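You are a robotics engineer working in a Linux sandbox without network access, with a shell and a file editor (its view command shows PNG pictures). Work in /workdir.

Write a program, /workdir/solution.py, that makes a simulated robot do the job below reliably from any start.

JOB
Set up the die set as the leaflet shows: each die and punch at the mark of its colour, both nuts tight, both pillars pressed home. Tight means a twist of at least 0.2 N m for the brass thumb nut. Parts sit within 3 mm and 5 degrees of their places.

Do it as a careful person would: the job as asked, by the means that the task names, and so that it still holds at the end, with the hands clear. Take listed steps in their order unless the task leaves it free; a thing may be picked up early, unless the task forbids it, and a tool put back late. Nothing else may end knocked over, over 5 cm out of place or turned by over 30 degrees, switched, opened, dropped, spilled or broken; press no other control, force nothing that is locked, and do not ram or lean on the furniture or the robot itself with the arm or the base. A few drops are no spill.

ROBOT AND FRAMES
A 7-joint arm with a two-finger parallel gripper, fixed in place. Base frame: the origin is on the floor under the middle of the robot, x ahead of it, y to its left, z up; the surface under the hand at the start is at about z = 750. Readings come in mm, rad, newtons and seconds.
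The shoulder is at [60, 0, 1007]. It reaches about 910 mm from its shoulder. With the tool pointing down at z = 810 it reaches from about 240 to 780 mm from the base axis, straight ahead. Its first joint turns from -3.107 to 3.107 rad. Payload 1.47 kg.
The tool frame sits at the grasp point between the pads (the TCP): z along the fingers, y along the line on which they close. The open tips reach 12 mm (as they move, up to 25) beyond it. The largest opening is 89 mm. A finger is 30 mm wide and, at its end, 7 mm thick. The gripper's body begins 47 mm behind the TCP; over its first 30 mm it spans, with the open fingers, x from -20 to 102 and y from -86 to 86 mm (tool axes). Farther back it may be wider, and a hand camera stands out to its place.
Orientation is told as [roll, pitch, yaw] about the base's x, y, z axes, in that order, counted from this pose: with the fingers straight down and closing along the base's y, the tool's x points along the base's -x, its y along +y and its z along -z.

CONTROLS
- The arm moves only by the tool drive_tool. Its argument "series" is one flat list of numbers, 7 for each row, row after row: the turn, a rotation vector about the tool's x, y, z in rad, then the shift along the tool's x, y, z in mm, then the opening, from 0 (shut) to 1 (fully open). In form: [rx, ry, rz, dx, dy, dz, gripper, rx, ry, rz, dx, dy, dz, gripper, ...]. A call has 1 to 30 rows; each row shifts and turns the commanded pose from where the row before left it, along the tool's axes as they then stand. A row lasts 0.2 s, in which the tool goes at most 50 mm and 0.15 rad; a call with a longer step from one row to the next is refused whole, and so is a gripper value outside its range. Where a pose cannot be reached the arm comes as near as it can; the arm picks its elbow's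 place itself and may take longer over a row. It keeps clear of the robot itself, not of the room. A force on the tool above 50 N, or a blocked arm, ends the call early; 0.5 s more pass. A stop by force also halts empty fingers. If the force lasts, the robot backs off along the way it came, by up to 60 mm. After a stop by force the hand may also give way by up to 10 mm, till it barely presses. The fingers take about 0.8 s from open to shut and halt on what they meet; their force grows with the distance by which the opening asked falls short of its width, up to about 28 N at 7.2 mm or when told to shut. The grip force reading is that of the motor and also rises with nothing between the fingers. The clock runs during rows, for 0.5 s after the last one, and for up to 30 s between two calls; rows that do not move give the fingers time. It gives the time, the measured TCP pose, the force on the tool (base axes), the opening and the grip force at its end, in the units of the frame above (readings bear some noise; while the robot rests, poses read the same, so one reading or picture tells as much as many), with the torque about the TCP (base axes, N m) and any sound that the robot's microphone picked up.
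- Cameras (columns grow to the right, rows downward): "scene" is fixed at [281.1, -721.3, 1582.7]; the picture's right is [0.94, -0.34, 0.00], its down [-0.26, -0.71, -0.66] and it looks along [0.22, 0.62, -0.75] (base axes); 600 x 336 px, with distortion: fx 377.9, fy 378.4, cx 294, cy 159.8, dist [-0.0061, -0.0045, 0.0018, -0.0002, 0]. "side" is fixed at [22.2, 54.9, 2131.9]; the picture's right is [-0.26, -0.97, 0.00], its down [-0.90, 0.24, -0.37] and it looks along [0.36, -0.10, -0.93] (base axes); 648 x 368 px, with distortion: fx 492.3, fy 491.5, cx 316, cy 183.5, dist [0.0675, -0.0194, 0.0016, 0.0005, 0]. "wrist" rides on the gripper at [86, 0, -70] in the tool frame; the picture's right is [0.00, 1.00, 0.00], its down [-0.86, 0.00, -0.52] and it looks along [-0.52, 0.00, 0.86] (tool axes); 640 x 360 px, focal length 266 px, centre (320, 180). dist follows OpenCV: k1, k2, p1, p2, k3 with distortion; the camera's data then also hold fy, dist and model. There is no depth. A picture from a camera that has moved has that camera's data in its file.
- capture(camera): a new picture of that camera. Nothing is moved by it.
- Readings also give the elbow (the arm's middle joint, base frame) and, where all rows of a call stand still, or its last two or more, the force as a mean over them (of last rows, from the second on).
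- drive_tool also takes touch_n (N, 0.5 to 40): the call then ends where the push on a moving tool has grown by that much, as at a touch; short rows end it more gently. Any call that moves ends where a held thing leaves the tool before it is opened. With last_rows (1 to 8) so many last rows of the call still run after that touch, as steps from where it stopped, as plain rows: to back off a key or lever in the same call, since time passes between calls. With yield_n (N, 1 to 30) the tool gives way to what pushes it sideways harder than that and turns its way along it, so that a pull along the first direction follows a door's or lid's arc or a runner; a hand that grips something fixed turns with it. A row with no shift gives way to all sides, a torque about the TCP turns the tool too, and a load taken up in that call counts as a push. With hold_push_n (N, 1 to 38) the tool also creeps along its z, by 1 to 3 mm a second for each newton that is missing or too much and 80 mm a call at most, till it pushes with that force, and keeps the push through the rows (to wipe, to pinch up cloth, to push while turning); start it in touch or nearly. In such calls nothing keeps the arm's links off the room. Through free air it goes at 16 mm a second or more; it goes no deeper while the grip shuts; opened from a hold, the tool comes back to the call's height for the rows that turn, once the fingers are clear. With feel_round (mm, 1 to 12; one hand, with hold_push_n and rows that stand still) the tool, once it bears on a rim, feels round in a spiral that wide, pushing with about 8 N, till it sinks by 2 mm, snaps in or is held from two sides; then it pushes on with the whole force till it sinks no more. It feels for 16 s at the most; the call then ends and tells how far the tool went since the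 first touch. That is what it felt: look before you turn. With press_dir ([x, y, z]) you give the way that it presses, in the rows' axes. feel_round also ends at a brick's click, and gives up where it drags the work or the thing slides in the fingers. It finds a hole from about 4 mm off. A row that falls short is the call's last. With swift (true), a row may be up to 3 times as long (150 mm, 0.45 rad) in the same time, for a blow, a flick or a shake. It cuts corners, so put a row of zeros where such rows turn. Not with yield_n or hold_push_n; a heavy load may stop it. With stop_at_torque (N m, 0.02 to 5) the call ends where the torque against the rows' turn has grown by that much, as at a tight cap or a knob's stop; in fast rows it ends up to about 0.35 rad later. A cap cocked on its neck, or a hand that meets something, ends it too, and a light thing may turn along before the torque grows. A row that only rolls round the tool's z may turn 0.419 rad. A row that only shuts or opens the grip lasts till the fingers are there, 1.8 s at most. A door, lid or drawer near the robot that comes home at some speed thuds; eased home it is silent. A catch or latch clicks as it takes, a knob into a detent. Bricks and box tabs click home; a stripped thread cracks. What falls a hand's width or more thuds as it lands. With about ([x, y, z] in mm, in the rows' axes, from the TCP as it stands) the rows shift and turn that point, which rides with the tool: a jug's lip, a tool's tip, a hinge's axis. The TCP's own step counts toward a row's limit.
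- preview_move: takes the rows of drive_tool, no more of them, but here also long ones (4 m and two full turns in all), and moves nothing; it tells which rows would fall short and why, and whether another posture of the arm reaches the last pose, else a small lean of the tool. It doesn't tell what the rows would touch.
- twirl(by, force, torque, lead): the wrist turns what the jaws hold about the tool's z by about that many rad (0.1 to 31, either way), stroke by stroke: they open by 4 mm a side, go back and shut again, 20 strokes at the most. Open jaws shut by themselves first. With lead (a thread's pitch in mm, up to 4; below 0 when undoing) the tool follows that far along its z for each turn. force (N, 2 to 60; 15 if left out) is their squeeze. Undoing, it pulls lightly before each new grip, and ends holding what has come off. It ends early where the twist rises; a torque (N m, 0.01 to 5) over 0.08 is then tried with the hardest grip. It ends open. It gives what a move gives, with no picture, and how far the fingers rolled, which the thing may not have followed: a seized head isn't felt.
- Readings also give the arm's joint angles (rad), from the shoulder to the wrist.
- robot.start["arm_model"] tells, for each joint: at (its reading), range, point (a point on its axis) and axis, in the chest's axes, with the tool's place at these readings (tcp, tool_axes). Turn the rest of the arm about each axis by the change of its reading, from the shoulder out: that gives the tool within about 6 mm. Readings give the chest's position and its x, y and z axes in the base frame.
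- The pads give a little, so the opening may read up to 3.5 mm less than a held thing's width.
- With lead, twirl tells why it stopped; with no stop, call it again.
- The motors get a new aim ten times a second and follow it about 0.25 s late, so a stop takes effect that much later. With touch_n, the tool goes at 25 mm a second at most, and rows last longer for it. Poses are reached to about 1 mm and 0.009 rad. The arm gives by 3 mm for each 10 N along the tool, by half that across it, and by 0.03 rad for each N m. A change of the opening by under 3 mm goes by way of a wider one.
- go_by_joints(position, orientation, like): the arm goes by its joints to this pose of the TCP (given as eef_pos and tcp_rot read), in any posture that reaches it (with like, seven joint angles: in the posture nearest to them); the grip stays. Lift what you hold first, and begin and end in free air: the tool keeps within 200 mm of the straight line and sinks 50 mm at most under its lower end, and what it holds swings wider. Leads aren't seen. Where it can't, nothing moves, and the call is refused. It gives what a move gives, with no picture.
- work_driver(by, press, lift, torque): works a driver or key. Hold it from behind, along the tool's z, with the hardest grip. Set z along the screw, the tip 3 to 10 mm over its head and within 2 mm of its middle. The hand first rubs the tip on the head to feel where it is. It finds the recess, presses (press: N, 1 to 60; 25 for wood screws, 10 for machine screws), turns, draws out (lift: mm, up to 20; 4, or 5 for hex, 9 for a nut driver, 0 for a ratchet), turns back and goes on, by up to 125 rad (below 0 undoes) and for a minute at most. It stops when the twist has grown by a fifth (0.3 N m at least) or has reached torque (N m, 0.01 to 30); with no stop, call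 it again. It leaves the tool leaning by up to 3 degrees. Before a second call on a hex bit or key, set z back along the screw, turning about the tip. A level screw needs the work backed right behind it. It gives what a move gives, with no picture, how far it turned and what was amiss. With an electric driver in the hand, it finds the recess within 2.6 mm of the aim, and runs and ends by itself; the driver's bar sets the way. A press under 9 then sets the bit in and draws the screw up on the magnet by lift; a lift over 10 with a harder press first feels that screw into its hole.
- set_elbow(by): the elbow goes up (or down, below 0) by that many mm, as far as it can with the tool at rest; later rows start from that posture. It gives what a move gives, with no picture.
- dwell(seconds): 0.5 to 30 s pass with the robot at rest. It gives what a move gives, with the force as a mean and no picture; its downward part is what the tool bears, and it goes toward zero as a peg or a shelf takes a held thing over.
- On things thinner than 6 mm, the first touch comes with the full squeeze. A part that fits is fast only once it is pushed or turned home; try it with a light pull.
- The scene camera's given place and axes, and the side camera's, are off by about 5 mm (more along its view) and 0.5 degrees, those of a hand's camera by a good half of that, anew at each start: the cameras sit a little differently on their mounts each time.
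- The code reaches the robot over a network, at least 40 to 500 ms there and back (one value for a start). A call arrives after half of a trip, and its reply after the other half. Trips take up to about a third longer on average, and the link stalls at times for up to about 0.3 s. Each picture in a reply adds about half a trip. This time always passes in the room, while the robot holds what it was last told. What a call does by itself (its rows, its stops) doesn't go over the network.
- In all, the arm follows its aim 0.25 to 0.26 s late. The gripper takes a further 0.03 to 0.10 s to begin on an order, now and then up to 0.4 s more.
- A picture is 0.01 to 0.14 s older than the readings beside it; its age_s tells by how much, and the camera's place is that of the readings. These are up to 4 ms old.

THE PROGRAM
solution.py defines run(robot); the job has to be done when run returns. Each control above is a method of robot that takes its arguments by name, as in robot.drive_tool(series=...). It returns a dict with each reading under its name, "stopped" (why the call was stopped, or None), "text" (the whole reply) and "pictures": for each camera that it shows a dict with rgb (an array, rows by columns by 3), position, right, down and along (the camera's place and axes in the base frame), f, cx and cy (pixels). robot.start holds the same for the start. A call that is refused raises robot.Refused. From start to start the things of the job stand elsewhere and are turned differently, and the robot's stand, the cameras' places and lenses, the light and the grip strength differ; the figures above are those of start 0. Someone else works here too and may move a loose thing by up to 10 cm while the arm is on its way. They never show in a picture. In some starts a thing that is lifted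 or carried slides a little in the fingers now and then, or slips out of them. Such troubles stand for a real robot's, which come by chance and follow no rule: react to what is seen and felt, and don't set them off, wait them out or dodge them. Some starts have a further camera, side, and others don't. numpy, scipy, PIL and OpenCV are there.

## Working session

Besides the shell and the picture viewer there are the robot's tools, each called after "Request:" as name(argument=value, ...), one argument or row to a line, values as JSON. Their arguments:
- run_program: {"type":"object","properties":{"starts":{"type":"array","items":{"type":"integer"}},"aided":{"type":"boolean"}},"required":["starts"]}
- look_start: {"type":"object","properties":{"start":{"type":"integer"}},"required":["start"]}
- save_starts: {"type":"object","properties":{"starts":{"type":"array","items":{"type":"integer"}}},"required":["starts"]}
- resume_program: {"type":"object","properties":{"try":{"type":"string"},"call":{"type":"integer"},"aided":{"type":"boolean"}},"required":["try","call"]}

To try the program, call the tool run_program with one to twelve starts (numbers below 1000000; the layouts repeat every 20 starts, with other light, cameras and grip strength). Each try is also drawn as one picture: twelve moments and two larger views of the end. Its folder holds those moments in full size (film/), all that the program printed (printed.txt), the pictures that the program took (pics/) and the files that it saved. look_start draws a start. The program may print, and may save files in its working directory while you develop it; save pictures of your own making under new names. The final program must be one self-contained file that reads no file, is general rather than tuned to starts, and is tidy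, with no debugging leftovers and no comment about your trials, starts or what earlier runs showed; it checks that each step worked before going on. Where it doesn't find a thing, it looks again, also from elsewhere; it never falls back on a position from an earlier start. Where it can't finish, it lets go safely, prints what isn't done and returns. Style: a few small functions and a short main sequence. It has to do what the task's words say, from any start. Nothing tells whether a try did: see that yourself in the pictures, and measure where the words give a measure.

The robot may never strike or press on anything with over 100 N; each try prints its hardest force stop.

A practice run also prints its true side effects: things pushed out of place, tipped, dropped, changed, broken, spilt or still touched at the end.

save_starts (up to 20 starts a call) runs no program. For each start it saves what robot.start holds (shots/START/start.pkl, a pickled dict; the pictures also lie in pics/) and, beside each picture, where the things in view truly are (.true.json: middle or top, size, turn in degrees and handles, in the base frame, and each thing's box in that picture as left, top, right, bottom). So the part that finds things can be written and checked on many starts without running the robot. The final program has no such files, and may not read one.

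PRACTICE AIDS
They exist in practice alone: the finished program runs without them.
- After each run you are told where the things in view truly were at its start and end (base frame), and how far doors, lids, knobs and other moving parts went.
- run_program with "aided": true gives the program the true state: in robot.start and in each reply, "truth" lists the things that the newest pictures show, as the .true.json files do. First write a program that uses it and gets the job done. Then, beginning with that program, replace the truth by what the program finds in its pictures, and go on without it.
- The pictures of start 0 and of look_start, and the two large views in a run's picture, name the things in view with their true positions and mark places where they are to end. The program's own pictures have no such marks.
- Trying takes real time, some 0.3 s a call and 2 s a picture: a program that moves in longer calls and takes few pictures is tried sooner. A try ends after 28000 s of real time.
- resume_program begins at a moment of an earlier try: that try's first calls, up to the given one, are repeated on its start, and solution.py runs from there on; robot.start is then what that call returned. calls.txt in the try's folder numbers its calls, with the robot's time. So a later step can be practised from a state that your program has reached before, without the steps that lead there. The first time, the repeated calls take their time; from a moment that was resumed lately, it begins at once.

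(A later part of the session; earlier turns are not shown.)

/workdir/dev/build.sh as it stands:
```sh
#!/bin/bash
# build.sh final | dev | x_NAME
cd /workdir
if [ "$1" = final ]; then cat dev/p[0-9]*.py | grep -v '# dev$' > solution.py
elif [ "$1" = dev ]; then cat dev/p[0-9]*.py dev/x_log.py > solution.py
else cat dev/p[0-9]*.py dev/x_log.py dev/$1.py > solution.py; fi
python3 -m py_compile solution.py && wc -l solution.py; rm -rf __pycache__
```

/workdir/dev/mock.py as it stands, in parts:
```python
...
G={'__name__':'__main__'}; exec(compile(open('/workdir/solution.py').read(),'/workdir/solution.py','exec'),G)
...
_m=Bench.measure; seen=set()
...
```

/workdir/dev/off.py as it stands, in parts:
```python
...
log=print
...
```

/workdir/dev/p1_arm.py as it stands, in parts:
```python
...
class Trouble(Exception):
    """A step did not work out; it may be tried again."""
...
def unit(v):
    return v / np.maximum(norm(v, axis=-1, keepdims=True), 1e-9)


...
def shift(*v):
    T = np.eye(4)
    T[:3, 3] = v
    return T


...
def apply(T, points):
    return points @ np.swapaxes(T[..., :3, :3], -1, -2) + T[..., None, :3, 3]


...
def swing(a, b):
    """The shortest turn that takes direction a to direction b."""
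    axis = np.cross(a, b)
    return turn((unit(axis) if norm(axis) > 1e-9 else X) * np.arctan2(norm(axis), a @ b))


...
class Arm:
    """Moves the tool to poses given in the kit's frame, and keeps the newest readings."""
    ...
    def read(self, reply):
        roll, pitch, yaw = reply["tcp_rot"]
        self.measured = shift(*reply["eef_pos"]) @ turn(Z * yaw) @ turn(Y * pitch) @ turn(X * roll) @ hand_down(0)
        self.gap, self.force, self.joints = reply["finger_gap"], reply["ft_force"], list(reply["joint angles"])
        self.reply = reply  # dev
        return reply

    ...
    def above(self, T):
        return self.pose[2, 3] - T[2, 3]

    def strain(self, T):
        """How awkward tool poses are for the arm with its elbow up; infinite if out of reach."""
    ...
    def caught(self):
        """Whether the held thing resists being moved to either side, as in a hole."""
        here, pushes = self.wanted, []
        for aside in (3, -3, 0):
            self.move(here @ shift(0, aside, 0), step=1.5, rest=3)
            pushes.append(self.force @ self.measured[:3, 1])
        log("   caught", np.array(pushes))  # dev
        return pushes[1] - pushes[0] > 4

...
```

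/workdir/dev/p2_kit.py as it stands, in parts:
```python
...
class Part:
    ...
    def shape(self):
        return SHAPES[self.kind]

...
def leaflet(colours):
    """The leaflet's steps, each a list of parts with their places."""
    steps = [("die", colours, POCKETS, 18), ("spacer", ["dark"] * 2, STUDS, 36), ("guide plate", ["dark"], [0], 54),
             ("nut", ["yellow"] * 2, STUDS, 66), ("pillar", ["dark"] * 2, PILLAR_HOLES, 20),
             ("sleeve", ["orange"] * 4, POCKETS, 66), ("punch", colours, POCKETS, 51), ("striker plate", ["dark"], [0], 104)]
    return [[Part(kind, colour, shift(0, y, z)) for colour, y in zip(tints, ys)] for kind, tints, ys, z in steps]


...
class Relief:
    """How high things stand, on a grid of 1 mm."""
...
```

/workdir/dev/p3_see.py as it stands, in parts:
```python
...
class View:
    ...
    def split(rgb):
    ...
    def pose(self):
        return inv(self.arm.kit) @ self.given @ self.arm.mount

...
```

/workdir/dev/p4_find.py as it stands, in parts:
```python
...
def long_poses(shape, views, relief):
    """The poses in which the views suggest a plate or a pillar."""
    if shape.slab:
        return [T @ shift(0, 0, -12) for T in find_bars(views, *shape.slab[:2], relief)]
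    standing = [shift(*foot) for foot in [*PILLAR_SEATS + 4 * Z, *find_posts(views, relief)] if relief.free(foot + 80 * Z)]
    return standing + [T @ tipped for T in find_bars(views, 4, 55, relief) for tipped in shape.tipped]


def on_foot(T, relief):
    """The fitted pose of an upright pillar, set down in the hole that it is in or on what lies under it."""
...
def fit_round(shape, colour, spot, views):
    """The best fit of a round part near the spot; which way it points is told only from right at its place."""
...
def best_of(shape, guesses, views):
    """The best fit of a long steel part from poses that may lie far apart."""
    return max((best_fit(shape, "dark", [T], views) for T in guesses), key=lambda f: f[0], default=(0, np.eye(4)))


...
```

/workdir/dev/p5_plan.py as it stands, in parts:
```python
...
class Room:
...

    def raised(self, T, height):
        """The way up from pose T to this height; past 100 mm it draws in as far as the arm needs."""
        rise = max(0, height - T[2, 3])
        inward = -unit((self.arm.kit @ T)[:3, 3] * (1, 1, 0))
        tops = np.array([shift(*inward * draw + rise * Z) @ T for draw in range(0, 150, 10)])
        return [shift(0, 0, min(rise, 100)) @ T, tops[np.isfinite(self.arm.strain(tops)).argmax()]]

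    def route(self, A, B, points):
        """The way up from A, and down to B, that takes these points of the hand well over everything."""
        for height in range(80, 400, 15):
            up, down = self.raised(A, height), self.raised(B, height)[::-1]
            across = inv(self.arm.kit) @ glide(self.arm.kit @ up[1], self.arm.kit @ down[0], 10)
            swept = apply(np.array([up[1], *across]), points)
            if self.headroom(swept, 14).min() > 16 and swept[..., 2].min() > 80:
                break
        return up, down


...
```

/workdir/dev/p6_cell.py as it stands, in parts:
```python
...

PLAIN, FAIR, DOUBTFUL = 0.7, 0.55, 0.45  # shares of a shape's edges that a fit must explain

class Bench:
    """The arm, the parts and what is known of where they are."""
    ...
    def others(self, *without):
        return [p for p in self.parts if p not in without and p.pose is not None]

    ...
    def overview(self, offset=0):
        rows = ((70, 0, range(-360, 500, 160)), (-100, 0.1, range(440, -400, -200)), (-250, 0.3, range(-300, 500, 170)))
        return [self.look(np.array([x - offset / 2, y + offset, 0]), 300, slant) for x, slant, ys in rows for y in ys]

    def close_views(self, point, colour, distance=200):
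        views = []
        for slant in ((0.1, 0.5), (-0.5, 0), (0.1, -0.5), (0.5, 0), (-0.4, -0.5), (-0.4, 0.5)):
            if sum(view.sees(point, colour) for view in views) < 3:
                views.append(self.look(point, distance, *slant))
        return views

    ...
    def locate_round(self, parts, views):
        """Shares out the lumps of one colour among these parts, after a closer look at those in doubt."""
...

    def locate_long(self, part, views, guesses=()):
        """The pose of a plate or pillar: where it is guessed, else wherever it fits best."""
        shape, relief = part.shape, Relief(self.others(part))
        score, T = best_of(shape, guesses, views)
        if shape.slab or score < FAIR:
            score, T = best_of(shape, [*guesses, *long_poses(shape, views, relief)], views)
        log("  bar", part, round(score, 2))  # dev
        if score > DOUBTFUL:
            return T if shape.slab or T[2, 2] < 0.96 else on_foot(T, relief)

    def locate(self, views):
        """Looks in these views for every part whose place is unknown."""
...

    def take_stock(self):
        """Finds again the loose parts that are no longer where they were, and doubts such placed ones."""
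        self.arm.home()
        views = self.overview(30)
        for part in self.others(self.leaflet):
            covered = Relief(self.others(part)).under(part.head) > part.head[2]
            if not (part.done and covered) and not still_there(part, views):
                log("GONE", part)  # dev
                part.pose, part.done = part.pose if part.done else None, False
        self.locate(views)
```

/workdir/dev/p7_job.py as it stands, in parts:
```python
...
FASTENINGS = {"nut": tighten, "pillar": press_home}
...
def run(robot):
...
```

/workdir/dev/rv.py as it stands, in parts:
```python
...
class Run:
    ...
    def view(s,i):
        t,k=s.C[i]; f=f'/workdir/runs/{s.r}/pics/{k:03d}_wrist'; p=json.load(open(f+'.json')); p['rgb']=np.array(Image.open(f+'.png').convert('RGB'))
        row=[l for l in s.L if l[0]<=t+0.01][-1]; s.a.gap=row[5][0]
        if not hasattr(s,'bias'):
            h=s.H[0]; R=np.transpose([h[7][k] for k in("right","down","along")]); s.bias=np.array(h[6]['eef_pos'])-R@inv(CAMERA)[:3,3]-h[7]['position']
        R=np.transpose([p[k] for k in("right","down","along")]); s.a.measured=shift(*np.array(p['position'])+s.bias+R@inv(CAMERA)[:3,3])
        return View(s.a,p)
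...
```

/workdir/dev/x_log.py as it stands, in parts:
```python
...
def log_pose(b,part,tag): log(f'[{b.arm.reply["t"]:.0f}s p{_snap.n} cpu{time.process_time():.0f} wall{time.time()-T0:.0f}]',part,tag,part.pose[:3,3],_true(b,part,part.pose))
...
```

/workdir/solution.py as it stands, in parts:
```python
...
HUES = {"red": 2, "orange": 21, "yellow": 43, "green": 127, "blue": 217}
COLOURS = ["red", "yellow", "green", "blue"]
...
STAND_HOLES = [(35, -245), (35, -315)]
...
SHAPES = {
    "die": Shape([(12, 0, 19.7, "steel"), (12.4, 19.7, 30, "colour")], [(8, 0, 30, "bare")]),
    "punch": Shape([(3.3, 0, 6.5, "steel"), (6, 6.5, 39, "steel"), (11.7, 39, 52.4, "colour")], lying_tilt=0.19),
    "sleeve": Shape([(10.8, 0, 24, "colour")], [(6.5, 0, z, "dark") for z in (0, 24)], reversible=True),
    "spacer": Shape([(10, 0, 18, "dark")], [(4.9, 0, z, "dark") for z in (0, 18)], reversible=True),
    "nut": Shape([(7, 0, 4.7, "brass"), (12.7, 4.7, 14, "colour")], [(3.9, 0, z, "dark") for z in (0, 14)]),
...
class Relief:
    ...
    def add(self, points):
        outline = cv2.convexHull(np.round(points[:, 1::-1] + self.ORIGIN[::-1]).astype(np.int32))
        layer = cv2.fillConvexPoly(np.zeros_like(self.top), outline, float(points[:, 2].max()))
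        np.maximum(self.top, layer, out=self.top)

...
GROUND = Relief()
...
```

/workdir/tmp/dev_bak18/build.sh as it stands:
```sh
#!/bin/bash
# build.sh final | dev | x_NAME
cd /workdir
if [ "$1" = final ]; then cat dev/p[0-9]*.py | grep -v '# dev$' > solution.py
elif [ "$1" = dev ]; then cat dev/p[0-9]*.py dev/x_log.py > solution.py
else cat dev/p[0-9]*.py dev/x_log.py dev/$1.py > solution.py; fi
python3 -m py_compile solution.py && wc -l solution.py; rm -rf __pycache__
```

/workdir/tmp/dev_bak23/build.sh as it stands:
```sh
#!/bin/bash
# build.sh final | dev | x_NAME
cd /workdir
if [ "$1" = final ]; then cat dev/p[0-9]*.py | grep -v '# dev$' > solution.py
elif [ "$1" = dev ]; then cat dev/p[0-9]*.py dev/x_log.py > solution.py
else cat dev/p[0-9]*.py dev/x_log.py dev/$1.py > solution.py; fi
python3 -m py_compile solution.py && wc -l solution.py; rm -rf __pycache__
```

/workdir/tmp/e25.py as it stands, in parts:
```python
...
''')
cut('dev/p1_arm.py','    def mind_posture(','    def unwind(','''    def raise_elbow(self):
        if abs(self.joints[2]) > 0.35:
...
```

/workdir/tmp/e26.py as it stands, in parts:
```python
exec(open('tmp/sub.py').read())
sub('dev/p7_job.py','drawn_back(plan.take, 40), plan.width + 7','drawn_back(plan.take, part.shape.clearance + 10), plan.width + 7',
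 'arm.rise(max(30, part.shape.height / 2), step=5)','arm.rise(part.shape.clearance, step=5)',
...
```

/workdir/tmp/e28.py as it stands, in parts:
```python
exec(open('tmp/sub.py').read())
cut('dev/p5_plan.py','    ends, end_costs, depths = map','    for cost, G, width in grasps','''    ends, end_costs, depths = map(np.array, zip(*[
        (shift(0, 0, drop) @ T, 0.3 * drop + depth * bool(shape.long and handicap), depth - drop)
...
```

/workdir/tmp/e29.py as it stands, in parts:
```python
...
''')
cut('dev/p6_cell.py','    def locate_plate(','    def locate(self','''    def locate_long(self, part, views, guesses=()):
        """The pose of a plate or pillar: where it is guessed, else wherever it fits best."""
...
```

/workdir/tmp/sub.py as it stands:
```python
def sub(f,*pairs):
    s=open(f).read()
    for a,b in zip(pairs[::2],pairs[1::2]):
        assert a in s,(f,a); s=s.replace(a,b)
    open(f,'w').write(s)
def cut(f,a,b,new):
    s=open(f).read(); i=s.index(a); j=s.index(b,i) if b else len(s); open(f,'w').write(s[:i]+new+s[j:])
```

```bash
cd /workdir; cat dev/p7*.py dev/x_log.py dev/x_drop.py
```

```text
# ---------------------------------------------------------------- handling

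TORQUES = (0.3, 0.3, 0.3, 0.27, 0.25, 0.25, 0.23)  # N m; less is asked once a weak grip has done its utmost
PRESS_FIT = 8.5  # how far a pillar stands proud before it is pressed


def pick(bench, part, plan):
    """Grips the part; gives its pose in the tool's frame."""
    arm = bench.arm
    bench.travel(drawn_back(plan.take, part.shape.clearance + 10), plan.width + 7)
    arm.move(plan.take, step=4.5, touch=5)
    log_arm(arm, "at take", plan.take)  # dev
    if norm((arm.pose - plan.take)[:3, 3]) > 3.5:
        raise Trouble("the fingers met something")
    arm.grip(0)
    if not arm.holds(plan.width):
        arm.grip(max(plan.width, arm.gap) + 7)
        raise Trouble("the grip missed")
    return inv(plan.grasp @ shift(*(inv(plan.take) @ arm.pose)[:3, 3] * (1, 0, 1)))


def carry(bench, part, held, tool, depth, proud):
    """Takes the gripped part to a place this deep and lowers it till it bears, feeling for the way in if it stands too proud."""
    arm = bench.arm
    arm.move(shift(0, 0, 30) @ arm.wanted, step=8)
    bench.travel(shift(0, 0, depth + 0.6 * part.shape.clearance) @ tool, 0, part, held)
    log_held(bench, part, held)  # dev
    arm.move(shift(0, 0, -6) @ tool, step=3, touch=5)
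    log_arm(arm, "down", tool)  # dev
    for force, feel, tolerance in ((6, None, 1), (10, 4, 2), (13, 4, 2.5)):
        if arm.above(tool) > proud + tolerance:
            arm.press(force, feel=feel)
            log_arm(arm, "felt" if feel else "pushed", tool)  # dev
    arm.relax()


def transfer(bench, part, plan):
    """Carries out a plan. A part that can't be seated is put back where it was."""
    arm = bench.arm
    log_plan(part, plan)  # dev
    held = pick(bench, part, plan)
    leave, proud = plan.leave @ inv(held @ plan.grasp), PRESS_FIT if part.kind == "pillar" and plan.final else 0
    try:
        carry(bench, part, held, leave, plan.depth, proud)
        if arm.above(leave) > max(proud + 2.5, plan.depth - 8) and not arm.caught():
            raise Trouble("it would not go in")
        part.stops += not plan.final
    except Trouble:
        if arm.holds(plan.width):
            carry(bench, part, held, plan.take, 20, 8)
        raise
    finally:
        part.pose = arm.pose @ held
    arm.grip(plan.width + 5)
    arm.rise(part.shape.clearance, step=5)


def let_go(arm):
    """Sets down whatever the fingers hold and takes them away."""
    if arm.gap > arm.opening + 5:
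        arm.move(shift(0, 0, 20 - arm.wanted[2, 3]) @ arm.wanted, step=3, touch=4)
        arm.grip(arm.gap + 6)
    arm.rise(40, step=6)


def come_down_on(bench, part, height, gap):
    """Brings the fingers, pointing straight down, over the part's place; gives the pose with their tips at that height."""
    tools = np.array([part.goal @ shift(0, 0, height + tip_reach(gap)) @ hand_down(yaw) for yaw in np.radians(range(0, 360, 10))])
    tool = tools[np.argmin(np.minimum(bench.arm.strain(tools), 9) - 0.1 * tools[:, 0, 0])]
    bench.travel(drawn_back(tool, 30), gap)
    return tool


def twirl_down(arm, tool, height):
    """Twirls till the nut takes the torque, with the fingers clear of the guide plate's rings."""
    for torque in TORQUES:
        stopped = arm.call("twirl", by=25, lead=1.25, torque=torque)["stopped"] or ""
        log_arm(arm, f"twirl {torque}", tool)  # dev
        arm.opening, clear = arm.gap, arm.above(tool) > -2
        arm.unwind()
        if clear and "torque asked for" in stopped:
            return True
        height = max(2.5, height - 3) if clear else height + 1
        arm.raise_elbow()
        arm.move(drawn_back(tool, height), step=4)
    return False


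def tighten(bench, nut):
    """Runs the nut down its stud, and looks whether it is seated. One that proves to be hub up is taken off."""
    arm, height = bench.arm, max(2.5, nut.pose[2, 3] - nut.goal[2, 3])
    tool = come_down_on(bench, nut, 7, 32)
    arm.move(drawn_back(tool, height), step=4, touch=5)
    arm.grip(0)
    if arm.holds(nut.shape.width):
        tight, nut.pose = twirl_down(arm, tool, height), nut.goal
        arm.rise(25, step=5)
        bench.inspect(nut)
        return tight and apart(nut.shape, nut.pose, nut.goal) < 2.5
    arm.grip(32)
    nut.pose = nut.goal @ shift(0, 0, nut.shape.height) @ turn(X * np.pi)
    relocate(bench, nut)
    return False


def press_home(bench, pillar):
    """Presses on the pillar's top with shut fingers; it is home if it snapped in or stands that low."""
    arm, tool = bench.arm, come_down_on(bench, pillar, PILLAR_LENGTH, 0)
    arm.move(drawn_back(tool, -4), step=3, touch=4)
    heard = arm.press(14, 19, 24)
    proud = arm.above(tool)
    log_arm(arm, "pressed " + str("snap" in heard), tool)  # dev
    arm.rise(25, step=5)
    return abs(proud) < (2.5 if "snap" in heard else 1)


FASTENINGS = {"nut": tighten, "pillar": press_home}


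def roll(bench, part):
    """Rolls a lying part a little way under the shut fingers."""
    arm = bench.arm
    tool, stroke = plan_roll(Room(arm, bench.others(part)), part)
    bench.travel(drawn_back(tool, 30), 0)
    arm.move(drawn_back(tool, -3), step=2.5, touch=3)
    log_arm(arm, f"roll {stroke}", tool)  # dev
    arm.press(4, stroke=stroke)
    log_arm(arm, "rolled", tool)  # dev
    arm.rise(20, step=5)
    part.pose = shift(*stroke / 2) @ part.pose


def relocate(bench, part):
    """Moves the part on; where it can't be gripped, moves a neighbour that is in the way, or rolls it clear."""
    def plan_for(mover, *without):
        return make_plan(Room(bench.arm, bench.others(mover, *without)), mover, aside=mover.kind != part.kind)

    def distance(other):
        return norm((apply(other.pose, other.shape.points) - part.head)[:, :2], axis=1).min()
    near = sorted((p for p in bench.others(part) if not p.done and distance(p) < 120), key=distance)
    if plan := plan_for(part):
        return transfer(bench, part, plan)
    for count, other in enumerate(near, 1):
        if plan_for(part, *near[:count]):
            bench.inspect(other)
            if plan := plan_for(other):
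                return transfer(bench, other, plan)
    roll(bench, part)


def advance(bench, part):
    """Looks at the part, and does the next thing that it needs."""
    bench.inspect(part)
    distance = apart(part.shape, part.pose, part.goal)
    if part.kind in FASTENINGS and distance < 11:
        part.done = FASTENINGS[part.kind](bench, part)
        if not part.done:
            raise Trouble("it is not fast")
    elif distance < 2.5:
        part.done = True
    else:
        relocate(bench, part)


def attempt(bench, part):
    """Advances the part; after a mishap frees the hand, and now and then takes stock."""
    try:
        advance(bench, part)
    except Trouble as trouble:
        print(f"{part}: {trouble}")
        log("TROUBLE", part, trouble)  # dev
        log_arm(bench.arm, "trouble", np.eye(4))  # dev
        part.troubles += 1
        with suppress(Trouble):
            let_go(bench.arm)
            if part.troubles % 3 == 2:
                bench.take_stock()


def assemble(bench, steps):
    """Works at the first unfinished step, its tipped parts first, till all are done or the tries run out."""
    steps = [sorted(step, key=lambda p: p.pose is None or p.pose[2, 2] > 0.9) for step in steps]
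    for _ in range(120):
        waiting = next(filter(None, ([part for part in step if not part.done] for step in steps)), None)
        if not waiting or min(part.troubles for part in waiting) >= 9:
            return
        attempt(bench, min(waiting, key=lambda part: part.troubles // 3))


def run(robot):
    bench = Bench(robot)
    try:
        assemble(bench, bench.survey())
        bench.look(np.array([-60, 0, 0]), 380)
    except Trouble as trouble:
        print(f"Stopped: {trouble}.")
    undone = [str(part) for part in bench.parts if not part.done] if bench.leaflet in bench.parts else ["everything"]
    print("Not done: " + ", ".join(undone) if undone else "The die set is put together.")

import pickle,time
LOG=open('log.txt','a')
np.set_printoptions(precision=1,suppress=True,linewidth=200)
T0=time.time()
def log(*a): print(*a,file=LOG,flush=True)
TRUTH=[];HAND=[]
def _snap(self):
    r=self.arm.robot.capture(camera="wrist"); TRUTH[:]=r.get('truth',[]); _snap.n+=1; _snap.r=dict(eef_pos=self.arm.reply["eef_pos"]); _snap.pic={k:v for k,v in r['pictures']['wrist'].items() if k!='rgb'}
    return View(self.arm,r["pictures"]["wrist"])
_snap.n=0
Bench.snap=_snap
def _true(b,part,T):
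    c=apply(T,Z*{'guide plate':8}.get(part.kind,part.shape.height/2))[0]
    L=[(apply(inv(b.arm.kit),np.array(t['centre']))[0]-c,t) for t in TRUTH if part.kind in t['name']]
    tilt=round(np.degrees(np.arccos(T[2,2].clip(-1,1))))
    if not L: return f'tilt {tilt}'
    e,t=min(L,key=lambda l:norm(l[0])); return f'tilt {tilt} true{e} {t["tilt"]}'
def log_pose(b,part,tag): log(f'[{b.arm.reply["t"]:.0f}s p{_snap.n} cpu{time.process_time():.0f} wall{time.time()-T0:.0f}]',part,tag,part.pose[:3,3],_true(b,part,part.pose))
def log_held(b,part,held):
    if not HAND: HAND.append((0,0,0,0,b.arm.kit,b.arm.mount,_snap.r,_snap.pic)); pickle.dump(HAND,open('hand.pkl','wb'))
    if TRUTH: b.snap(); log('  in hand gap',b.arm.gap,_true(b,part,b.arm.pose@held))
def log_arm(a,tag,ref):
    r=a.reply; log('  ',tag,r['t'],(a.pose-ref)[:3,3],'F',np.array(r.get('mean force',a.force)),'gap',a.gap,(r['stopped'] or '')[:70],[l for l in r['text'].split('\n') if l.startswith(('heard','fingers rolled','the tool'))] or '')
def log_plan(part,p): log('  plan %.1f'%p.cost,'w',p.width,'pitch',np.degrees(np.arccos(-p.grasp[2,2])).round(),'lean',*[np.degrees(np.arccos(-T[2,2].clip(-1,1))).round() for T in (p.take,p.leave)],'to',(p.leave@inv(p.grasp))[:3,3],(p.leave@inv(p.grasp))[2,2].round(1))
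ALL=open('all.txt','a')
_read=Arm.read
def _rd(self,r):
    _read(self,r)
    print(r['t'],'at',self.pose[:3,3],'aim',self.wanted[:3,3] if hasattr(self,'aim') else '','F',np.array(self.force),'T',r['ft_torque'],'gap',self.gap,'q',np.array(r['joint angles']),(r.get('stopped') or '')[:150],[l for l in r['text'].split('\n') if l.startswith(('heard','fingers rolled','the tool'))] or '',file=ALL,flush=True)
    return r
Arm.read=_rd

def run(robot):
    bench = Bench(robot); arm=bench.arm
    steps=bench.survey(); pillars=steps[4]
    rng=np.random.default_rng(int(abs(robot.start['pictures']['scene']['position'][0])*10))
    pickle.dump([(p.kind,p.colour,p.goal,p.pose) for p in bench.parts],open('parts.pkl','wb'))
    for k in range(4):
        p=pillars[k%2]; p.troubles=p.stops=0
        if k>1 and not p.done: continue
        p.done=False
        try:
            bench.inspect(p); plan=make_plan(Room(arm,bench.others(p)),p); log_plan(p,plan)
            if k==0 and rng.random()<.5:
                s=rng.uniform(8,35); log('EVENT slide',s)
                _pick=pick
                def slid(b,part,pl):
                    t=pl.take; pl.take=shift(0,0,s)@t; h=_pick(b,part,pl); pl.take=t; return h
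                globals()['pick']=slid
                try: transfer(bench,p,plan)
                finally: globals()['pick']=_pick
            else:
                held=pick(bench,p,plan); arm.move(shift(0,0,30)@arm.wanted,step=8)
                f=np.clip(rng.uniform(-.2,1.2),0,1); at=(1-f)*np.array([*STAND_HOLES[k%2],0])+f*p.goal[:3,3]; at[2]=110 if 0<f<1 else rng.uniform(60,110)
                tool=shift(*at-p.goal[:3,3])@plan.leave
                if np.isinf(arm.strain(tool)): tool=shift(*at-p.goal[:3,3])@turn(-.35*Y)@plan.leave; tool=shift(*at-(tool@held)[:3,3])@tool
                bench.travel(tool,0,p,held); log_held(bench,p,held)
                log('EVENT drop',at); arm.grip(18); p.pose=arm.pose@held; arm.rise(40)
        except Trouble as e:
            log('SETUP TROUBLE',e)
            with suppress(Trouble): let_go(arm)
        FASTENINGS['pillar']=press_home if k>1 else (lambda b,p: True)
        for _ in range(9):
            if not p.done and p.troubles<3: attempt(bench,p)
        log('RESULT',k,p.done,p.troubles); print('RESULT',k,p.done,p.troubles)
```

```bash
cd /workdir; cat tmp/t33.py dev/rv.py tmp/sub.py tmp/t11.py; ls runs | tail -40; grep -n "pillar" runs/023_start61/log.txt | head -20
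```

```text
import sys; sys.path.insert(0,'tmp')
from pd import *
from ortho import lost_times
def rank(V,P):
    rel=Relief([p for p in P if p.kind!='pillar' and p.pose is not None])
    res=sorted((best_fit(S,'dark',[T],V) for T in long_poses(S,V,rel)),key=lambda r:-r[0]); out=[]
    for r in res:
        if all(norm(apply(r[1],55*Z)-apply(o[1],55*Z))>30 for o in out): out.append(r)
    return ' | '.join('%.2f %s t%.0f'%(s,' '.join('%.0f'%x for x in T[:3,3]),np.degrees(np.arccos(T[2,2].clip(-1,1)))) for s,T in out[:3])
for s in sys.argv[1:]:
    R=run_(s); P=parts(s)
    for at,i in drops(s):
        if i+3<=len(R.C): print(s,'drop',at[:2].round(),rank([R.view(j) for j in range(i,i+3)],P),flush=True)
    for t in lost_times(f'024_start{s}'): print(s,'over',t,rank(R.views(t,16),P),flush=True)
# replay the views of a run:  R=Run('018_start56'); R.views(t,n)
import sys,os,json; sys.path.insert(0,'/workdir/tmp')
import off
from off import *
import al
class Run:
    def __init__(s,r):
        s.r=r; s.a=Fake(); H=pickle.load(open(f'/workdir/runs/{r}/hand.pkl','rb')); s.a.kit,s.a.mount=H[0][4:6]; s.H=H
        C=[l.split() for l in open(f'/workdir/runs/{r}/calls.txt')]
        N=sorted(int(f.split('_')[0]) for f in os.listdir(f'/workdir/runs/{r}/pics') if f.endswith('wrist.png'))[1:]
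        s.C=list(zip([float(c[1]) for c in C if c[3]=='capture'],N)); s.L=al.load(r)
    def view(s,i):
        t,k=s.C[i]; f=f'/workdir/runs/{s.r}/pics/{k:03d}_wrist'; p=json.load(open(f+'.json')); p['rgb']=np.array(Image.open(f+'.png').convert('RGB'))
        row=[l for l in s.L if l[0]<=t+0.01][-1]; s.a.gap=row[5][0]
        if not hasattr(s,'bias'):
            h=s.H[0]; R=np.transpose([h[7][k] for k in("right","down","along")]); s.bias=np.array(h[6]['eef_pos'])-R@inv(CAMERA)[:3,3]-h[7]['position']
        R=np.transpose([p[k] for k in("right","down","along")]); s.a.measured=shift(*np.array(p['position'])+s.bias+R@inv(CAMERA)[:3,3])
        return View(s.a,p)
    def views(s,t,n=3):
        return [s.view(i) for i in [i for i,c in enumerate(s.C) if c[0]<=t+1][-n:]]
def sub(f,*pairs):
    s=open(f).read()
    for a,b in zip(pairs[::2],pairs[1::2]):
        assert a in s,(f,a); s=s.replace(a,b)
    open(f,'w').write(s)
def cut(f,a,b,new):
    s=open(f).read(); i=s.index(a); j=s.index(b,i) if b else len(s); open(f,'w').write(s[:i]+new+s[j:])
import sys; sys.path.insert(0,'dev')
import off
from off import *
off.log=lambda *a:None
for s in map(int,sys.argv[1:]):
    a,V,(_,cols,sc)=setup(s); t0=time.time()
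    b=Bench.__new__(Bench); b.arm=a; steps=leaflet(cols); b.parts=[p for st in steps for p in st]; n=[]
    b.close_views=lambda p,c:(n.append(c),V)[1]
    b.locate(V[:21]); print('start',s,round(sc,2),n,round(time.time()-t0))
    for t in D[s]['truth']:
        c=apply(inv(a.kit),np.array(t['centre']))[0]
        L=[(norm(apply(p.pose,Z*{'guide plate':8}.get(p.kind,p.shape.height/2))[0]-c),np.degrees(np.arccos(p.pose[2,2].clip(-1,1)))) for p in b.parts if str(p) in t['name'] and p.pose is not None]
        if not L or min(L)[0]>2 or abs(min(L)[1]-t['tilt'])>4: print('   off',t['name'],c.round(),t['tilt'],np.array(min(L)) if L else None)
    print('   ',[(str(p),p.pose is not None and (p.pose[:3,3].round().tolist(),round(float(p.pose[2,2]),2))) for p in b.parts if p.kind in('nut','pillar')])
    pickle.dump((a.kit,[[(p.kind,p.colour,p.goal,p.pose) for p in st] for st in steps]),open(f'tmp/lay{s%20}.pkl','wb'))
020_start64
020_start66
020_start67
020_start68
020_start70
020_start73
020_start78
020_start79
021_start60
021_start62
021_start64
021_start66
021_start67
021_start68
021_start70
021_start73
021_start78
021_start79
022_start64
023_start61
023_start63
023_start65
023_start69
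023_start71
023_start72
023_start74
023_start75
023_start76
023_start77
023_start82
024_start63
024_start72
024_start83
024_start84
024_start85
024_start86
024_start87
024_start88
024_start89
024_start90
3:  bar pillar 0
4:  bar pillar 0.69
5:  bar pillar 0
6:  bar pillar 0.68
114:  bar pillar 0.77
115:[1296s p101 cpu108 wall1686] pillar inspect [  34.9 -245.    12. ] tilt 0
119:  bar pillar 0.76
120:[1343s p104 cpu111 wall1733] pillar inspect [  0.3 121.9  20. ] tilt 0
122:  bar pillar 0.73
123:[1381s p107 cpu112 wall1774] pillar inspect [  35.  -315.3   12. ] tilt 0
127:  bar pillar 0.75
128:[1426s p110 cpu113 wall1812] pillar inspect [   0.7 -121.9   20. ] tilt 0
```

```bash
cd /workdir; cat dev/mock.py; cat /tmp/m2.py; cat tmp/ev.sh tmp/sum.py
```

```text
# smoke test of solution.py: perfect arm, recorded pictures (nearest camera pose), stubbed close measurement
import sys,os,json,glob,numpy as np,runpy,time
from PIL import Image
from scipy.spatial.transform import Rotation as R
RUN='/workdir/runs/'+(sys.argv[1] if len(sys.argv)>1 else '018_start51')
os.makedirs('/tmp/mock',exist_ok=True); os.chdir('/tmp/mock'); os.system('rm -f *')
G={'__name__':'__main__'}; exec(compile(open('/workdir/solution.py').read(),'/workdir/solution.py','exec'),G)
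F=sorted(glob.glob(RUN+'/pics/*wrist.json'),key=lambda f:int(f.split('/')[-1].split('_')[0]))[1:]
rng=np.random.default_rng(1)
class Robot:
    class Refused(Exception): pass
    def __init__(s): s.T=G['shift'](392,0,1065)@G['hand_down'](0); s.gap=88.7; s.t=0; s.n=0; s.w=0; s.start=s.r()
    def r(s,stopped=None,text=''):
        s.t+=1
        return {'t':s.t,'eef_pos':s.T[:3,3].tolist(),'tcp_rot':R.from_matrix((s.T@G['hand_down'](0))[:3,:3]).as_euler('xyz').tolist(),'finger_gap':s.gap,'ft_force':[0,0,0],'ft_torque':[0,0,0],'joint angles':[0,0,rng.random()*.4,1.6,0,1.6,0],'stopped':stopped,'text':text}
    def drive_tool(s,series,touch_n=None,hold_push_n=None,feel_round=None,press_dir=None,yield_n=None):
        json.dumps([series,touch_n,hold_push_n,feel_round,press_dir]); A=np.reshape(series,(-1,7)); assert 1<=len(A)<=30
        for a in A:
            assert (np.linalg.norm(a[:3])<=.15 or abs(a[[0,1,3,4,5]]).max()<1e-9) and np.linalg.norm(a[3:6])<=50 and 0<=a[6]<=1,a
            s.T=s.T@G['shift'](*a[3:6])@G['turn'](a[:3])
        if hold_push_n==14: s.T[2,3]+=4
        if A[-1,6]>0: s.w=0
        s.gap=max(s.w,A[-1,6]*88.8); return s.r(text='heard: snap')
    def go_by_joints(s,position,orientation,like):
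        json.dumps([position,orientation,like]); s.T=G['shift'](*position); s.T[:3,:3]=R.from_euler('xyz',orientation).as_matrix(); s.T=s.T@G['hand_down'](0); return s.r()
    def set_elbow(s,by): return s.r()
    def twirl(s,by,lead,torque,force=15): s.gap=39; return s.r('the twist at the wrist rose to the torque asked for' if rng.random()<.5 else None)
    def capture(s,camera):
        f=F[s.n%30]; s.n+=1; p=json.load(open(f)); p['rgb']=np.array(Image.open(f[:-4]+'png').convert('RGB'))
        Rm=np.transpose([p[k] for k in("right","down","along")]); B.arm.measured=B.arm.measured.copy(); B.arm.measured[:3,3]=np.array(p['position'])+Rm@np.linalg.inv(G['CAMERA'])[:3,3]
        return {'pictures':{'wrist':p}}
rob=Robot(); Bench,Arm=G['Bench'],G['Arm']
_i=Bench.__init__
def init(s,r):
    global B; B=s; _i(s,r)
Bench.__init__=init
_m=Bench.measure; seen=set()
def measure(s,part):
    if part.kind not in seen: seen.add(part.kind); _m(s,part)
    for up in (0,7.5):
        g=G['shift'](0,0,up)@part.goal
        if np.linalg.norm((part.head-g[:3,3])[:2])<3 and (part.kind!='nut' or up or part.pose is part.goal): return g
    return part.pose
Bench.measure=measure
_p=G['pick']; _g=Arm.grip; N=[0]
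def pick(b,part,plan):
    N[0]+=1; b.arm.w=0 if N[0] in(2,3) else plan.width; return _p(b,part,plan)
def grip(s,o):
    if o==0: rob.w=s.w
    _g(s,o)
_c=G['come_down_on']
def cdo(b,part,*a): b.arm.w=25.4; return _c(b,part,*a)
G['come_down_on']=cdo
G['pick']=pick; Arm.grip=grip
t=time.time(); G['run'](rob); print('calls',rob.t,'pictures',rob.n,round(time.time()-t),'s')
s=open('/workdir/dev/mock.py').read().replace("s.start=s.r()","s.start=s.r(); s.start['pictures']={'scene':{'position':[281.1,0,0]}}")
exec(s)
#!/bin/bash
# ev.sh run : compact story
grep -E "EVENT|pillar inspect|plan |TROUBLE|RESULT|caught|down |roll \[|FLIPPED|felt" runs/$1/log.txt | sed -E 's/ p[0-9]+ cpu[0-9]* wall[0-9]*//; s/pillar inspect //; s/ F \[.*//; s/TROUBLE pillar /!/; s/\.[0-9]*( |\])/\1/g; s/  */ /g; s/\[ /[/g; s/ \]/]/g; s/it is not to be found/lost/; s/ w 14 pitch//; s/^ //; s/stopped in row.*held thing.*/dropped/' | tr '\n' ';' | sed 's/EVENT/\n */g'; echo
import json,glob,pickle,numpy as np
from PIL import Image
for s in range(20):
    th={}
    for f in glob.glob(f'shots/{s}/pics/*.true.json'):
        for t in json.load(open(f))['things']:
            th[(t['name'],tuple(t['centre']))]=t
    d=pickle.load(open(f'shots/{s}/start.pkl','rb'))
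    print('---',s,d['eef_pos'],d['tcp_rot'],d['chest position'],d['joint angles'],list(d['pictures']), d['pictures']['wrist']['f'])
    for k in sorted(th):
        t=th[k]; print('  ',t['name'],t['centre'],t['size'],t['yaw'],t['tilt'],t['foot_top_z'],{a:b for a,b in t.items() if a not in('name','centre','size','yaw','tilt','foot_top_z','box')} or '')
```

```bash
cd /workdir; cat dev/off.py; cat > tmp/t40.py <<'E'
# pillar scores in the normal flow
import sys,re; sys.path.insert(0,'dev')
from rv import *
S=SHAPES['pillar']
for r in sys.argv[1:]:
    R=Run(r); out=[]
    V=[R.view(i) for i in range(21)]
    b=Bench.__new__(Bench); b.arm=R.a; steps=leaflet(COLOURS); b.parts=[p for st in steps for p in st if p.shape.long]
    sc=[]; off.log=lambda *a:sc.append(a[-1])
    b.locate(V)
    print(r,'first',[(p.kind[:3],float(s),p.pose is not None and p.pose[:3,3].round().astype(int).tolist()) for p,s in zip(b.parts,sc)])
    for l in open(f'runs/{r}/log.txt'):
        m=re.match(r'\[(\d+)s p(\d+).*pillar inspect \[(.*)\] tilt (\d+)',l)
        if m and m[4]=='0':
            n=int(m[2]); V=[R.view(i) for i in range(n-3,n)]; T=shift(*map(float,m[3].split()))
            s,F=best_of(S,[T],V); F2=on_foot(F,GROUND)
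            out.append('%.2f z%.1f t%.1f>%.1f %s'%(s,F[2,3],np.degrees(np.arccos(F[2,2].clip(-1,1))),np.degrees(np.arccos(F2[2,2].clip(-1,1))),apply(F2,110*Z)[0,:2].round(1)))
    print('    ',' | '.join(out),flush=True)
E
(OMP_NUM_THREADS=1 python3 tmp/t40.py $(ls runs | grep ^021) > tmp/o1.txt 2>&1 &  OMP_NUM_THREADS=1 python3 tmp/t40.py $(ls runs | grep ^023) > tmp/o2.txt 2>&1; wait); cat tmp/o1.txt tmp/o2.txt
```

```text
import glob,time
exec(compile(''.join(open(f).read() for f in sorted(glob.glob('/workdir/dev/p[0-9]*.py'))),'/workdir/solution.py','exec'))
from data import *
log=print
class Fake(Arm):
    def __init__(s): s.kit=shift(620,0,750); s.mount=np.eye(4)
def setup(s):
    d=D[s]; a=Fake(); V=[]
    for tag,p,rd in d['V']:
        a.read(rd); v=View(a,p); v.tag=tag; V.append(v)
    kit,cols=find_marks(V[0]); a.kit=a.kit@kit; k0=a.kit[:3,3]-d['kit'][:3,3]
    sc=calibrate(a,base_shape(cols),[v for v in V if v.tag in('first','cal','survey')])
    return a,V,(k0,cols,sc)
021_start60 first [('gui', 0.7, [-138, -281, 21]), ('pil', 0.7, [35, -245, 12]), ('pil', 0.62, [35, -315, 12]), ('str', 0.71, [-138, 0, 20])]
     0.84 z12.0 t0.0>0.3 [  35.1 -244.5] | 0.75 z28.1 t0.0>0.4 [  0.7 122.2] | 0.86 z12.0 t0.0>0.4 [  35.1 -314.3] | 0.75 z27.6 t0.0>0.5 [   0.8 -121.6]
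021_start62 first [('gui', 0.56, [-137, -281, 20]), ('pil', 0.68, [35, -245, 12]), ('pil', 0.48, [35, -315, 12]), ('str', 0.68, [-138, 0, 19])]
     0.81 z12.0 t0.0>0.3 [  35.4 -244.4]
021_start64 first [('gui', 0.73, [-138, -282, 20]), ('pil', 0.68, [35, -245, 12]), ('pil', 0.67, [35, -315, 12]), ('str', 0.79, [-230, -2, 7])]
     0.87 z12.0 t0.0>0.1 [  34.9 -314.7] | 0.71 z28.9 t0.0>0.2 [  0.3 122.3] | 0.89 z12.0 t0.0>0.1 [  34.8 -244.9] | 0.75 z28.3 t0.8>0.6 [   1.1 -121.9]
021_start66 first [('gui', 0.66, [-138, -282, 21]), ('pil', 0.72, [35, -245, 12]), ('pil', 0.53, [35, -315, 12]), ('str', 0.77, [-138, 0, 20])]
     0.81 z12.0 t0.0>0.1 [  34.8 -244.9] | 0.75 z29.1 t0.0>0.3 [  0.6 122.1] | 0.85 z12.0 t0.0>0.2 [  35.  -314.6] | 0.70 z27.8 t0.0>0.1 [   0.1 -122.2]
021_start67 first [('gui', 0.76, [-138, -282, 20]), ('pil', 0.78, [35, -245, 12]), ('pil', 0.57, [35, -315, 12]), ('str', 0.74, [-230, -47, 10])]
     0.87 z12.0 t0.0>0.1 [  35.  -314.8] | 0.70 z28.2 t0.0>0.1 [  0.1 122. ] | 0.89 z12.0 t0.0>0.3 [  34.5 -244.9] | 0.74 z27.5 t0.0>0.2 [   0.3 -122. ]
021_start68 first [('gui', 0.69, [-138, -281, 21]), ('pil', 0.72, [35, -245, 12]), ('pil', 0.59, [35, -315, 12]), ('str', 0.74, [-202, -41, 11])]
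     0.85 z12.0 t0.0>0.3 [  35.1 -314.5] | 0.73 z27.2 t0.0>0.2 [ -0.1 122.4] | 0.82 z10.5 t0.0>0.2 [  35.  -244.7] | 0.79 z26.3 t0.0>0.2 [   0.3 -121.7]
021_start70 first [('gui', 0.64, [-137, -281, 20]), ('pil', 0.77, [35, -245, 12]), ('pil', 0.43, False), ('str', 0.78, [-235, 48, 8])]
     0.81 z10.5 t0.0>0.2 [  35.4 -244.8] | 0.72 z27.4 t0.4>0.2 [ -0.1 122.3] | 0.82 z12.0 t0.0>0.4 [  35.5 -314.5] | 0.72 z26.3 t0.0>0.1 [   0.  -121.9]
021_start73 first [('gui', 0.68, [-138, -281, 21]), ('pil', 0.73, [35, -245, 12]), ('pil', 0.52, [35, -315, 12]), ('str', 0.78, [-138, 0, 20])]
     0.85 z12.0 t0.0>0.2 [  35.2 -244.7] | 0.75 z26.9 t0.0>0.1 [  0.2 122.1] | 0.86 z12.0 t0.0>0.2 [  35.3 -314.7] | 0.73 z27.9 t0.0>0.1 [  -0.2 -122.1]
021_start78 first [('gui', 0.73, [-137, -282, 20]), ('pil', 0.66, [35, -245, 12]), ('pil', 0.55, [35, -315, 12]), ('str', 0.83, [-200, 148, 11])]
     0.79 z12.0 t0.0>0.1 [  35.1 -244.7] | 0.73 z27.9 t0.0>0.3 [  0.2 122.5] | 0.84 z12.0 t0.0>0.1 [  35.1 -314.7] | 0.72 z26.8 t0.0>0.4 [  -0.2 -121.3]
021_start79 first [('gui', 0.67, [-138, -282, 20]), ('pil', 0.69, [35, -245, 12]), ('pil', 0.55, [35, -315, 12]), ('str', 0.83, [-212, -3, 7])]
     0.85 z12.0 t0.0>0.1 [  35.  -314.8] | 0.75 z27.5 t0.0>0.2 [  0.2 121.8] | 0.81 z11.0 t0.0>0.2 [  35.  -244.7] | 0.74 z26.4 t0.6>0.5 [   1.  -122.2]
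023_start61 first [('gui', 0.71, [-138, -282, 20]), ('pil', 0.71, [35, -245, 12]), ('pil', 0.54, [35, -315, 12]), ('str', 0.8, [-138, 0, 20])]
     0.79 z12.0 t0.0>0.1 [  34.9 -244.9] | 0.73 z28.8 t0.0>0.1 [  0.3 122. ] | 0.83 z12.0 t0.0>0.1 [  35.1 -314.9] | 0.71 z28.5 t0.0>0.2 [   0.3 -121.9]
023_start63 first [('gui', 0.64, [-137, -281, 21]), ('pil', 0.67, [35, -245, 12]), ('pil', 0.58, [35, -315, 12]), ('str', 0.64, [-137, 0, 19])]
     0.86 z10.4 t0.0>0.3 [  35.2 -244.5] | 0.72 z26.9 t0.0>0.7 [  1.3 121.9] | 0.80 z12.0 t0.0>0.4 [  35.6 -314.4]
023_start65 first [('gui', 0.61, [-138, -282, 20]), ('pil', 0.64, [35, -245, 12]), ('pil', 0.59, [35, -315, 12]), ('str', 0.75, [-138, 0, 19])]
     0.81 z12.0 t0.0>0.0 [  35.  -244.9] | 0.72 z27.2 t1.6>1.3 [ -2.4 122.9] | 0.82 z11.6 t0.0>0.1 [  35.  -314.8] | 0.52 z16.2 t2.6>0.5 [   0.9 -121.6]
023_start69 first [('gui', 0.7, [-138, -282, 20]), ('pil', 0.73, [35, -245, 12]), ('pil', 0.62, [35, -315, 12]), ('str', 0.74, [-138, 0, 19])]
     0.87 z12.0 t0.0>0.3 [  34.5 -245. ] | 0.75 z27.7 t0.0>0.1 [ -0.1 122.1] | 0.87 z12.0 t0.0>0.2 [  34.7 -314.7] | 0.77 z26.7 t0.0>0.2 [  -0.3 -121.7]
023_start71 first [('gui', 0.69, [-138, -281, 20]), ('pil', 0.74, [35, -245, 12]), ('pil', 0.61, [35, -315, 12]), ('str', 0.7, [-138, 0, 19])]
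     0.85 z12.0 t0.0>0.4 [  35.1 -314.3] | 0.72 z28.2 t0.6>0.4 [ -0.  122.7] | 0.84 z10.5 t0.0>0.3 [  35.  -244.3] | 0.76 z26.6 t0.0>0.2 [  -0.  -121.6]
023_start72 first [('gui', 0.69, [-138, -281, 21]), ('pil', 0.76, [35, -245, 12]), ('pil', 0.47, [35, -315, 12]), ('str', 0.71, [-138, 0, 20])]
     0.83 z12.0 t0.0>0.3 [  34.8 -244.6] | 0.86 z12.0 t0.0>0.4 [  35.1 -314.2] | 0.76 z24.8 t0.0>0.2 [   0.4 -121.7]
023_start74 first [('gui', 0.69, [-138, -282, 20]), ('pil', 0.67, [35, -245, 12]), ('pil', 0.53, [35, -315, 12]), ('str', 0.76, [-215, -16, 10])]
     0.81 z10.7 t0.0>0.2 [  34.8 -244.7] | 0.72 z28.1 t0.0>0.1 [  0.1 122.1] | 0.85 z12.0 t0.0>0.3 [  34.9 -314.5] | 0.73 z26.7 t0.0>0.2 [  -0.2 -121.7]
023_start75 first [('gui', 0.68, [-139, -281, 20]), ('pil', 0.68, [35, -245, 12]), ('pil', 0.63, [35, -315, 12]), ('str', 0.71, [-138, 1, 20])]
     0.87 z12.0 t0.0>0.4 [  34.8 -244.4] | 0.75 z27.9 t0.0>0.4 [  0.7 122.1] | 0.86 z12.0 t0.0>0.4 [  34.8 -314.2] | 0.80 z26.6 t0.0>0.4 [  -0.4 -121.3]
023_start76 first [('gui', 0.6, [-137, -281, 21]), ('pil', 0.67, [35, -245, 12]), ('pil', 0.6, [35, -315, 12]), ('str', 0.72, [-138, 0, 19])]
     0.85 z12.0 t0.0>0.1 [  35.1 -314.8] | 0.82 z12.0 t0.0>0.1 [  34.9 -244.8] | 0.71 z0.0 t0.0>0.0 [-250.2 -229.5] | 0.75 z27.9 t0.0>0.2 [  0.3 122.3] | 0.80 z0.0 t0.0>0.0 [-249.6 -298.5] | 0.72 z26.7 t0.0>0.2 [   0.  -122.3]
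023_start77 first [('gui', 0.58, [-138, -282, 21]), ('pil', 0.72, [35, -245, 12]), ('pil', 0.52, [35, -315, 12]), ('str', 0.73, [-216, 4, 10])]
     0.75 z12.0 t0.0>0.2 [  34.9 -244.6] | 0.73 z28.7 t0.0>0.0 [ -0.1 122. ] | 0.72 z12.0 t0.0>0.1 [  35.  -314.8] | 0.64 z27.8 t0.5>0.3 [  -0.6 -121.7]
023_start82 first [('gui', 0.67, [-138, -281, 21]), ('pil', 0.71, [35, -245, 12]), ('pil', 0.49, [35, -315, 12]), ('str', 0.78, [-138, 0, 20])]
     0.79 z12.0 t0.0>0.2 [  34.8 -244.7] | 0.73 z28.4 t0.0>0.2 [  0.4 122.2] | 0.85 z12.0 t0.0>0.2 [  34.9 -314.6] | 0.70 z26.4 t0.0>0.6 [  -1.1 -122.2]
```

```bash
cd /workdir; cp -r dev tmp/dev_bak24; cat > tmp/e40.py <<'E'
exec(open('tmp/sub.py').read())
cut('dev/p6_cell.py','    def locate_long','    def take_stock','''    def fit_long(self, part, views, guesses=()):
        """The best fit of a plate or pillar: where it is guessed, else wherever the views suggest it."""
        shape, relief = part.shape, Relief(self.others(part))
        score, T = best_of(shape, guesses, views)
        if shape.slab or score < PLAIN:
            score, T = best_of(shape, [*guesses, *long_poses(shape, views, relief)], views)
        log("  bar", part, round(score, 2))  # dev
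        return score, T if shape.slab or T[2, 2] < 0.96 else on_foot(T, relief)

    def locate(self, views):
        """Looks in these views for every part whose place is unknown."""
        lost = [part for part in self.parts if part.pose is None]
        for part in lost:
            if part.shape.long:
                score, T = self.fit_long(part, views)
                part.pose = T if score > POOR else None
        for colour in (*HUES, "dark"):
            parts = [part for part in lost if part.colour == colour and not part.shape.long]
            if parts:
                self.locate_round(parts, views)

    def measure(self, part, tries=2):
        """Takes the part's pose from views aimed right at it; False if it is not to be seen there."""
        aim, views = part.head, self.close_views(part.head, part.colour)
        if part.shape.long:
            score, T = self.fit_long(part, views, [part.pose @ swing(Z, part.pose[2, :3]), part.pose])
        else:
            score, T = fit_round(part.shape, part.colour, aim, views)
            log("  round", part, round(score, 2))  # dev
        seen = score > (FAIR if part.kind == "pillar" else DOUBTFUL)
        part.pose = T if seen else None
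        if seen and tries > 1 and norm(part.head - aim) > 15:
            return self.measure(part, tries - 1)
        return seen

    def inspect(self, part):
        """Measures the part; if it is not where it was, searches round there, then everywhere."""
        last = np.zeros(3) if part.pose is None else part.head * (1, 1, 0)
        for search in (lambda: self.close_views(last, "dark", 300), self.overview, lambda: self.overview(60), None):
            if part.pose is not None and self.measure(part):
                log_pose(self, part, "inspect")  # dev
                return
            if search:
                self.locate(search())
        raise Trouble("it is not to be found")

''')
sub('dev/p6_cell.py','PLAIN, FAIR, DOUBTFUL = 0.7, 0.55, 0.45','PLAIN, FAIR, DOUBTFUL, POOR = 0.7, 0.54, 0.45, 0.38')
cut('dev/p5_plan.py','    def raised','    def route','''    def raised(self, T, height):
        """The way up from pose T to this height, drawing in only as far as the arm needs."""
        inward, way = -unit((self.arm.kit @ T)[:3, 3] * (1, 1, 0)), []
        for rise in np.unique(np.clip(height - T[2, 3], 0, (50, 100, 400))):
            tops = np.array([shift(*inward * draw + rise * Z) @ T for draw in range(0, 150, 10)])
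            way.append(tops[np.isfinite(self.arm.strain(tops)).argmax()])
        return way

''')
sub('dev/p5_plan.py','self.arm.kit @ up[1]','self.arm.kit @ up[-1]','np.array([up[1], *across])','np.array([up[-1], *across])')
sub('dev/p1_arm.py','for aside in (3, -3, 0):','for aside in (4, -4, 0):','return pushes[1] - pushes[0] > 4','return pushes[1] - pushes[0] > 3',
 'self.gap, self.force, self.joints = reply["finger_gap"], reply["ft_force"], list(reply["joint angles"])',
 'self.gap, self.joints = reply["finger_gap"], list(reply["joint angles"])\n        self.force = reply.get("mean force", reply["ft_force"])')
sub('dev/p7_job.py','if arm.above(leave) > max(proud + 2.5, plan.depth - 8) and not arm.caught():','if (proud or arm.above(leave) > max(2.5, plan.depth - 8)) and not arm.caught():',
 'FASTENINGS = {"nut": tighten, "pillar": press_home}','FASTENINGS = {"nut": (tighten, 11), "pillar": (press_home, 4)}  # how a part is made fast, and from how near its place',
 '''    if part.kind in FASTENINGS and distance < 11:
        part.done = FASTENINGS[part.kind](bench, part)
''','''    fasten, near = FASTENINGS.get(part.kind, (None, 0))
    if distance < near:
        part.done = fasten(bench, part)
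''')
sub('dev/x_drop.py',"np.array([*STAND_HOLES[k%2],0])","PILLAR_SEATS[k%2]*(1,1,0.)","FASTENINGS['pillar']=press_home if k>1 else (lambda b,p: True)","FASTENINGS['pillar']=(press_home if k>1 else (lambda b,p: True),4)")
cut('dev/mock.py','def measure(s,part):','Bench.measure=measure','''def measure(s,part,tries=2):
    if tries<2: return _m(s,part,tries)
    if part.kind not in seen: seen.add(part.kind); T=part.pose; _m(s,part); part.pose=T
    for up in (0,7.5):
        g=G['shift'](0,0,up)@part.goal
        if np.linalg.norm((part.head-g[:3,3])[:2])<3 and (part.kind!='nut' or up or part.pose is part.goal): part.pose=g; break
    return True
''')
sub('dev/mock.py',"G['pick']=pick;","_k=Arm.caught; Arm.caught=lambda s:_k(s) or True\nG['pick']=pick;")
E
python3 tmp/e40.py; python3 - <<'E'
import glob,re
# what does 'mean force' look like in replies?
import subprocess
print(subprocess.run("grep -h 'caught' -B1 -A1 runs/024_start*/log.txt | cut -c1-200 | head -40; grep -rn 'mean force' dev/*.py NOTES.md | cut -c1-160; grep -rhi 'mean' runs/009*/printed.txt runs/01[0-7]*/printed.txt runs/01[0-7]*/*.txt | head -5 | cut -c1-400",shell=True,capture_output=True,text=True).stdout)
E
```

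```text
   felt 311.6 [-0.5 -1.2 13.9] F [-1.4 -0.1 -0.2] gap 14.2  
   caught [-3.   2.7  1.7]
  bar pillar 0.7
--
   felt 244.4 [-0.7  1.6 21.8] F [-0.3 -0.8  0. ] gap 13.6  
   caught [-3.3  2.6  0.8]
  bar pillar 0.56
--
   felt 221.2 [-0.9  2.3 16.6] F [-0.4 -0.9  0.1] gap 13.8  
   caught [-2.3  3.   0.8]
  bar pillar 0.72
--
   felt 386.6 [ 0.7  1.  12.8] F [ 0.7 -0.4  1.2] gap 13.7  
   caught [-0.6 -0.3 -0.5]
  in hand gap 13.7 tilt 92
--
   felt 244.9 [-4.9  0.3 22.2] F [ 1.5 -0.8  0.2] gap 14.0  
   caught [-3.   2.  -1.3]
  bar pillar 0.76
--
   felt 1643.7 [ 5.   1.4 10.5] F [0.9 0.3 0. ] gap 0.0  
   caught [ 0.1 -0.1 -0.2]
TROUBLE pillar it would not go in
--
   felt 311.4 [ 1.3  1.3 25.7] F [-0.9  0.5  0.5] gap 14.0  
   caught [-3.6  2.8  1.1]
  bar pillar 0.53
--
   felt 228.5 [ 0.5  2.3 20.6] F [-0.1 -0.3  0.6] gap 14.1  
   caught [-2.2  3.4  2.1]
  bar pillar 0.72
dev/p1_arm.py:110:        self.force = reply.get("mean force", reply["ft_force"])
dev/x_log.py:24:    r=a.reply; log('  ',tag,r['t'],(a.pose-ref)[:3,3],'F',np.array(r.get('mean force',a.force)),'gap',a.gap,(r['stopped'] or '')[:70],[l for l i
mean force: [-1.69, -1.3, 11.88]
mean force: [-0.22, 0.12, 0.15]
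```

```bash
cd /workdir; grep -l "F None" runs/02*/log.txt; dev/build.sh dev; OMP_NUM_THREADS=1 timeout 500 python3 -u dev/mock.py; dev/build.sh x_drop; OMP_NUM_THREADS=1 timeout 400 python3 -u /tmp/m2.py
```

```text
1351 solution.py
yellow die: the grip missed
yellow die: the grip missed
The die set is put together.
calls 577 pictures 95 149 s
1385 solution.py
RESULT 0 True 0
pillar: the grip missed
RESULT 1 True 1
RESULT 2 True 0
RESULT 3 True 0
calls 171 pictures 30 83 s
```

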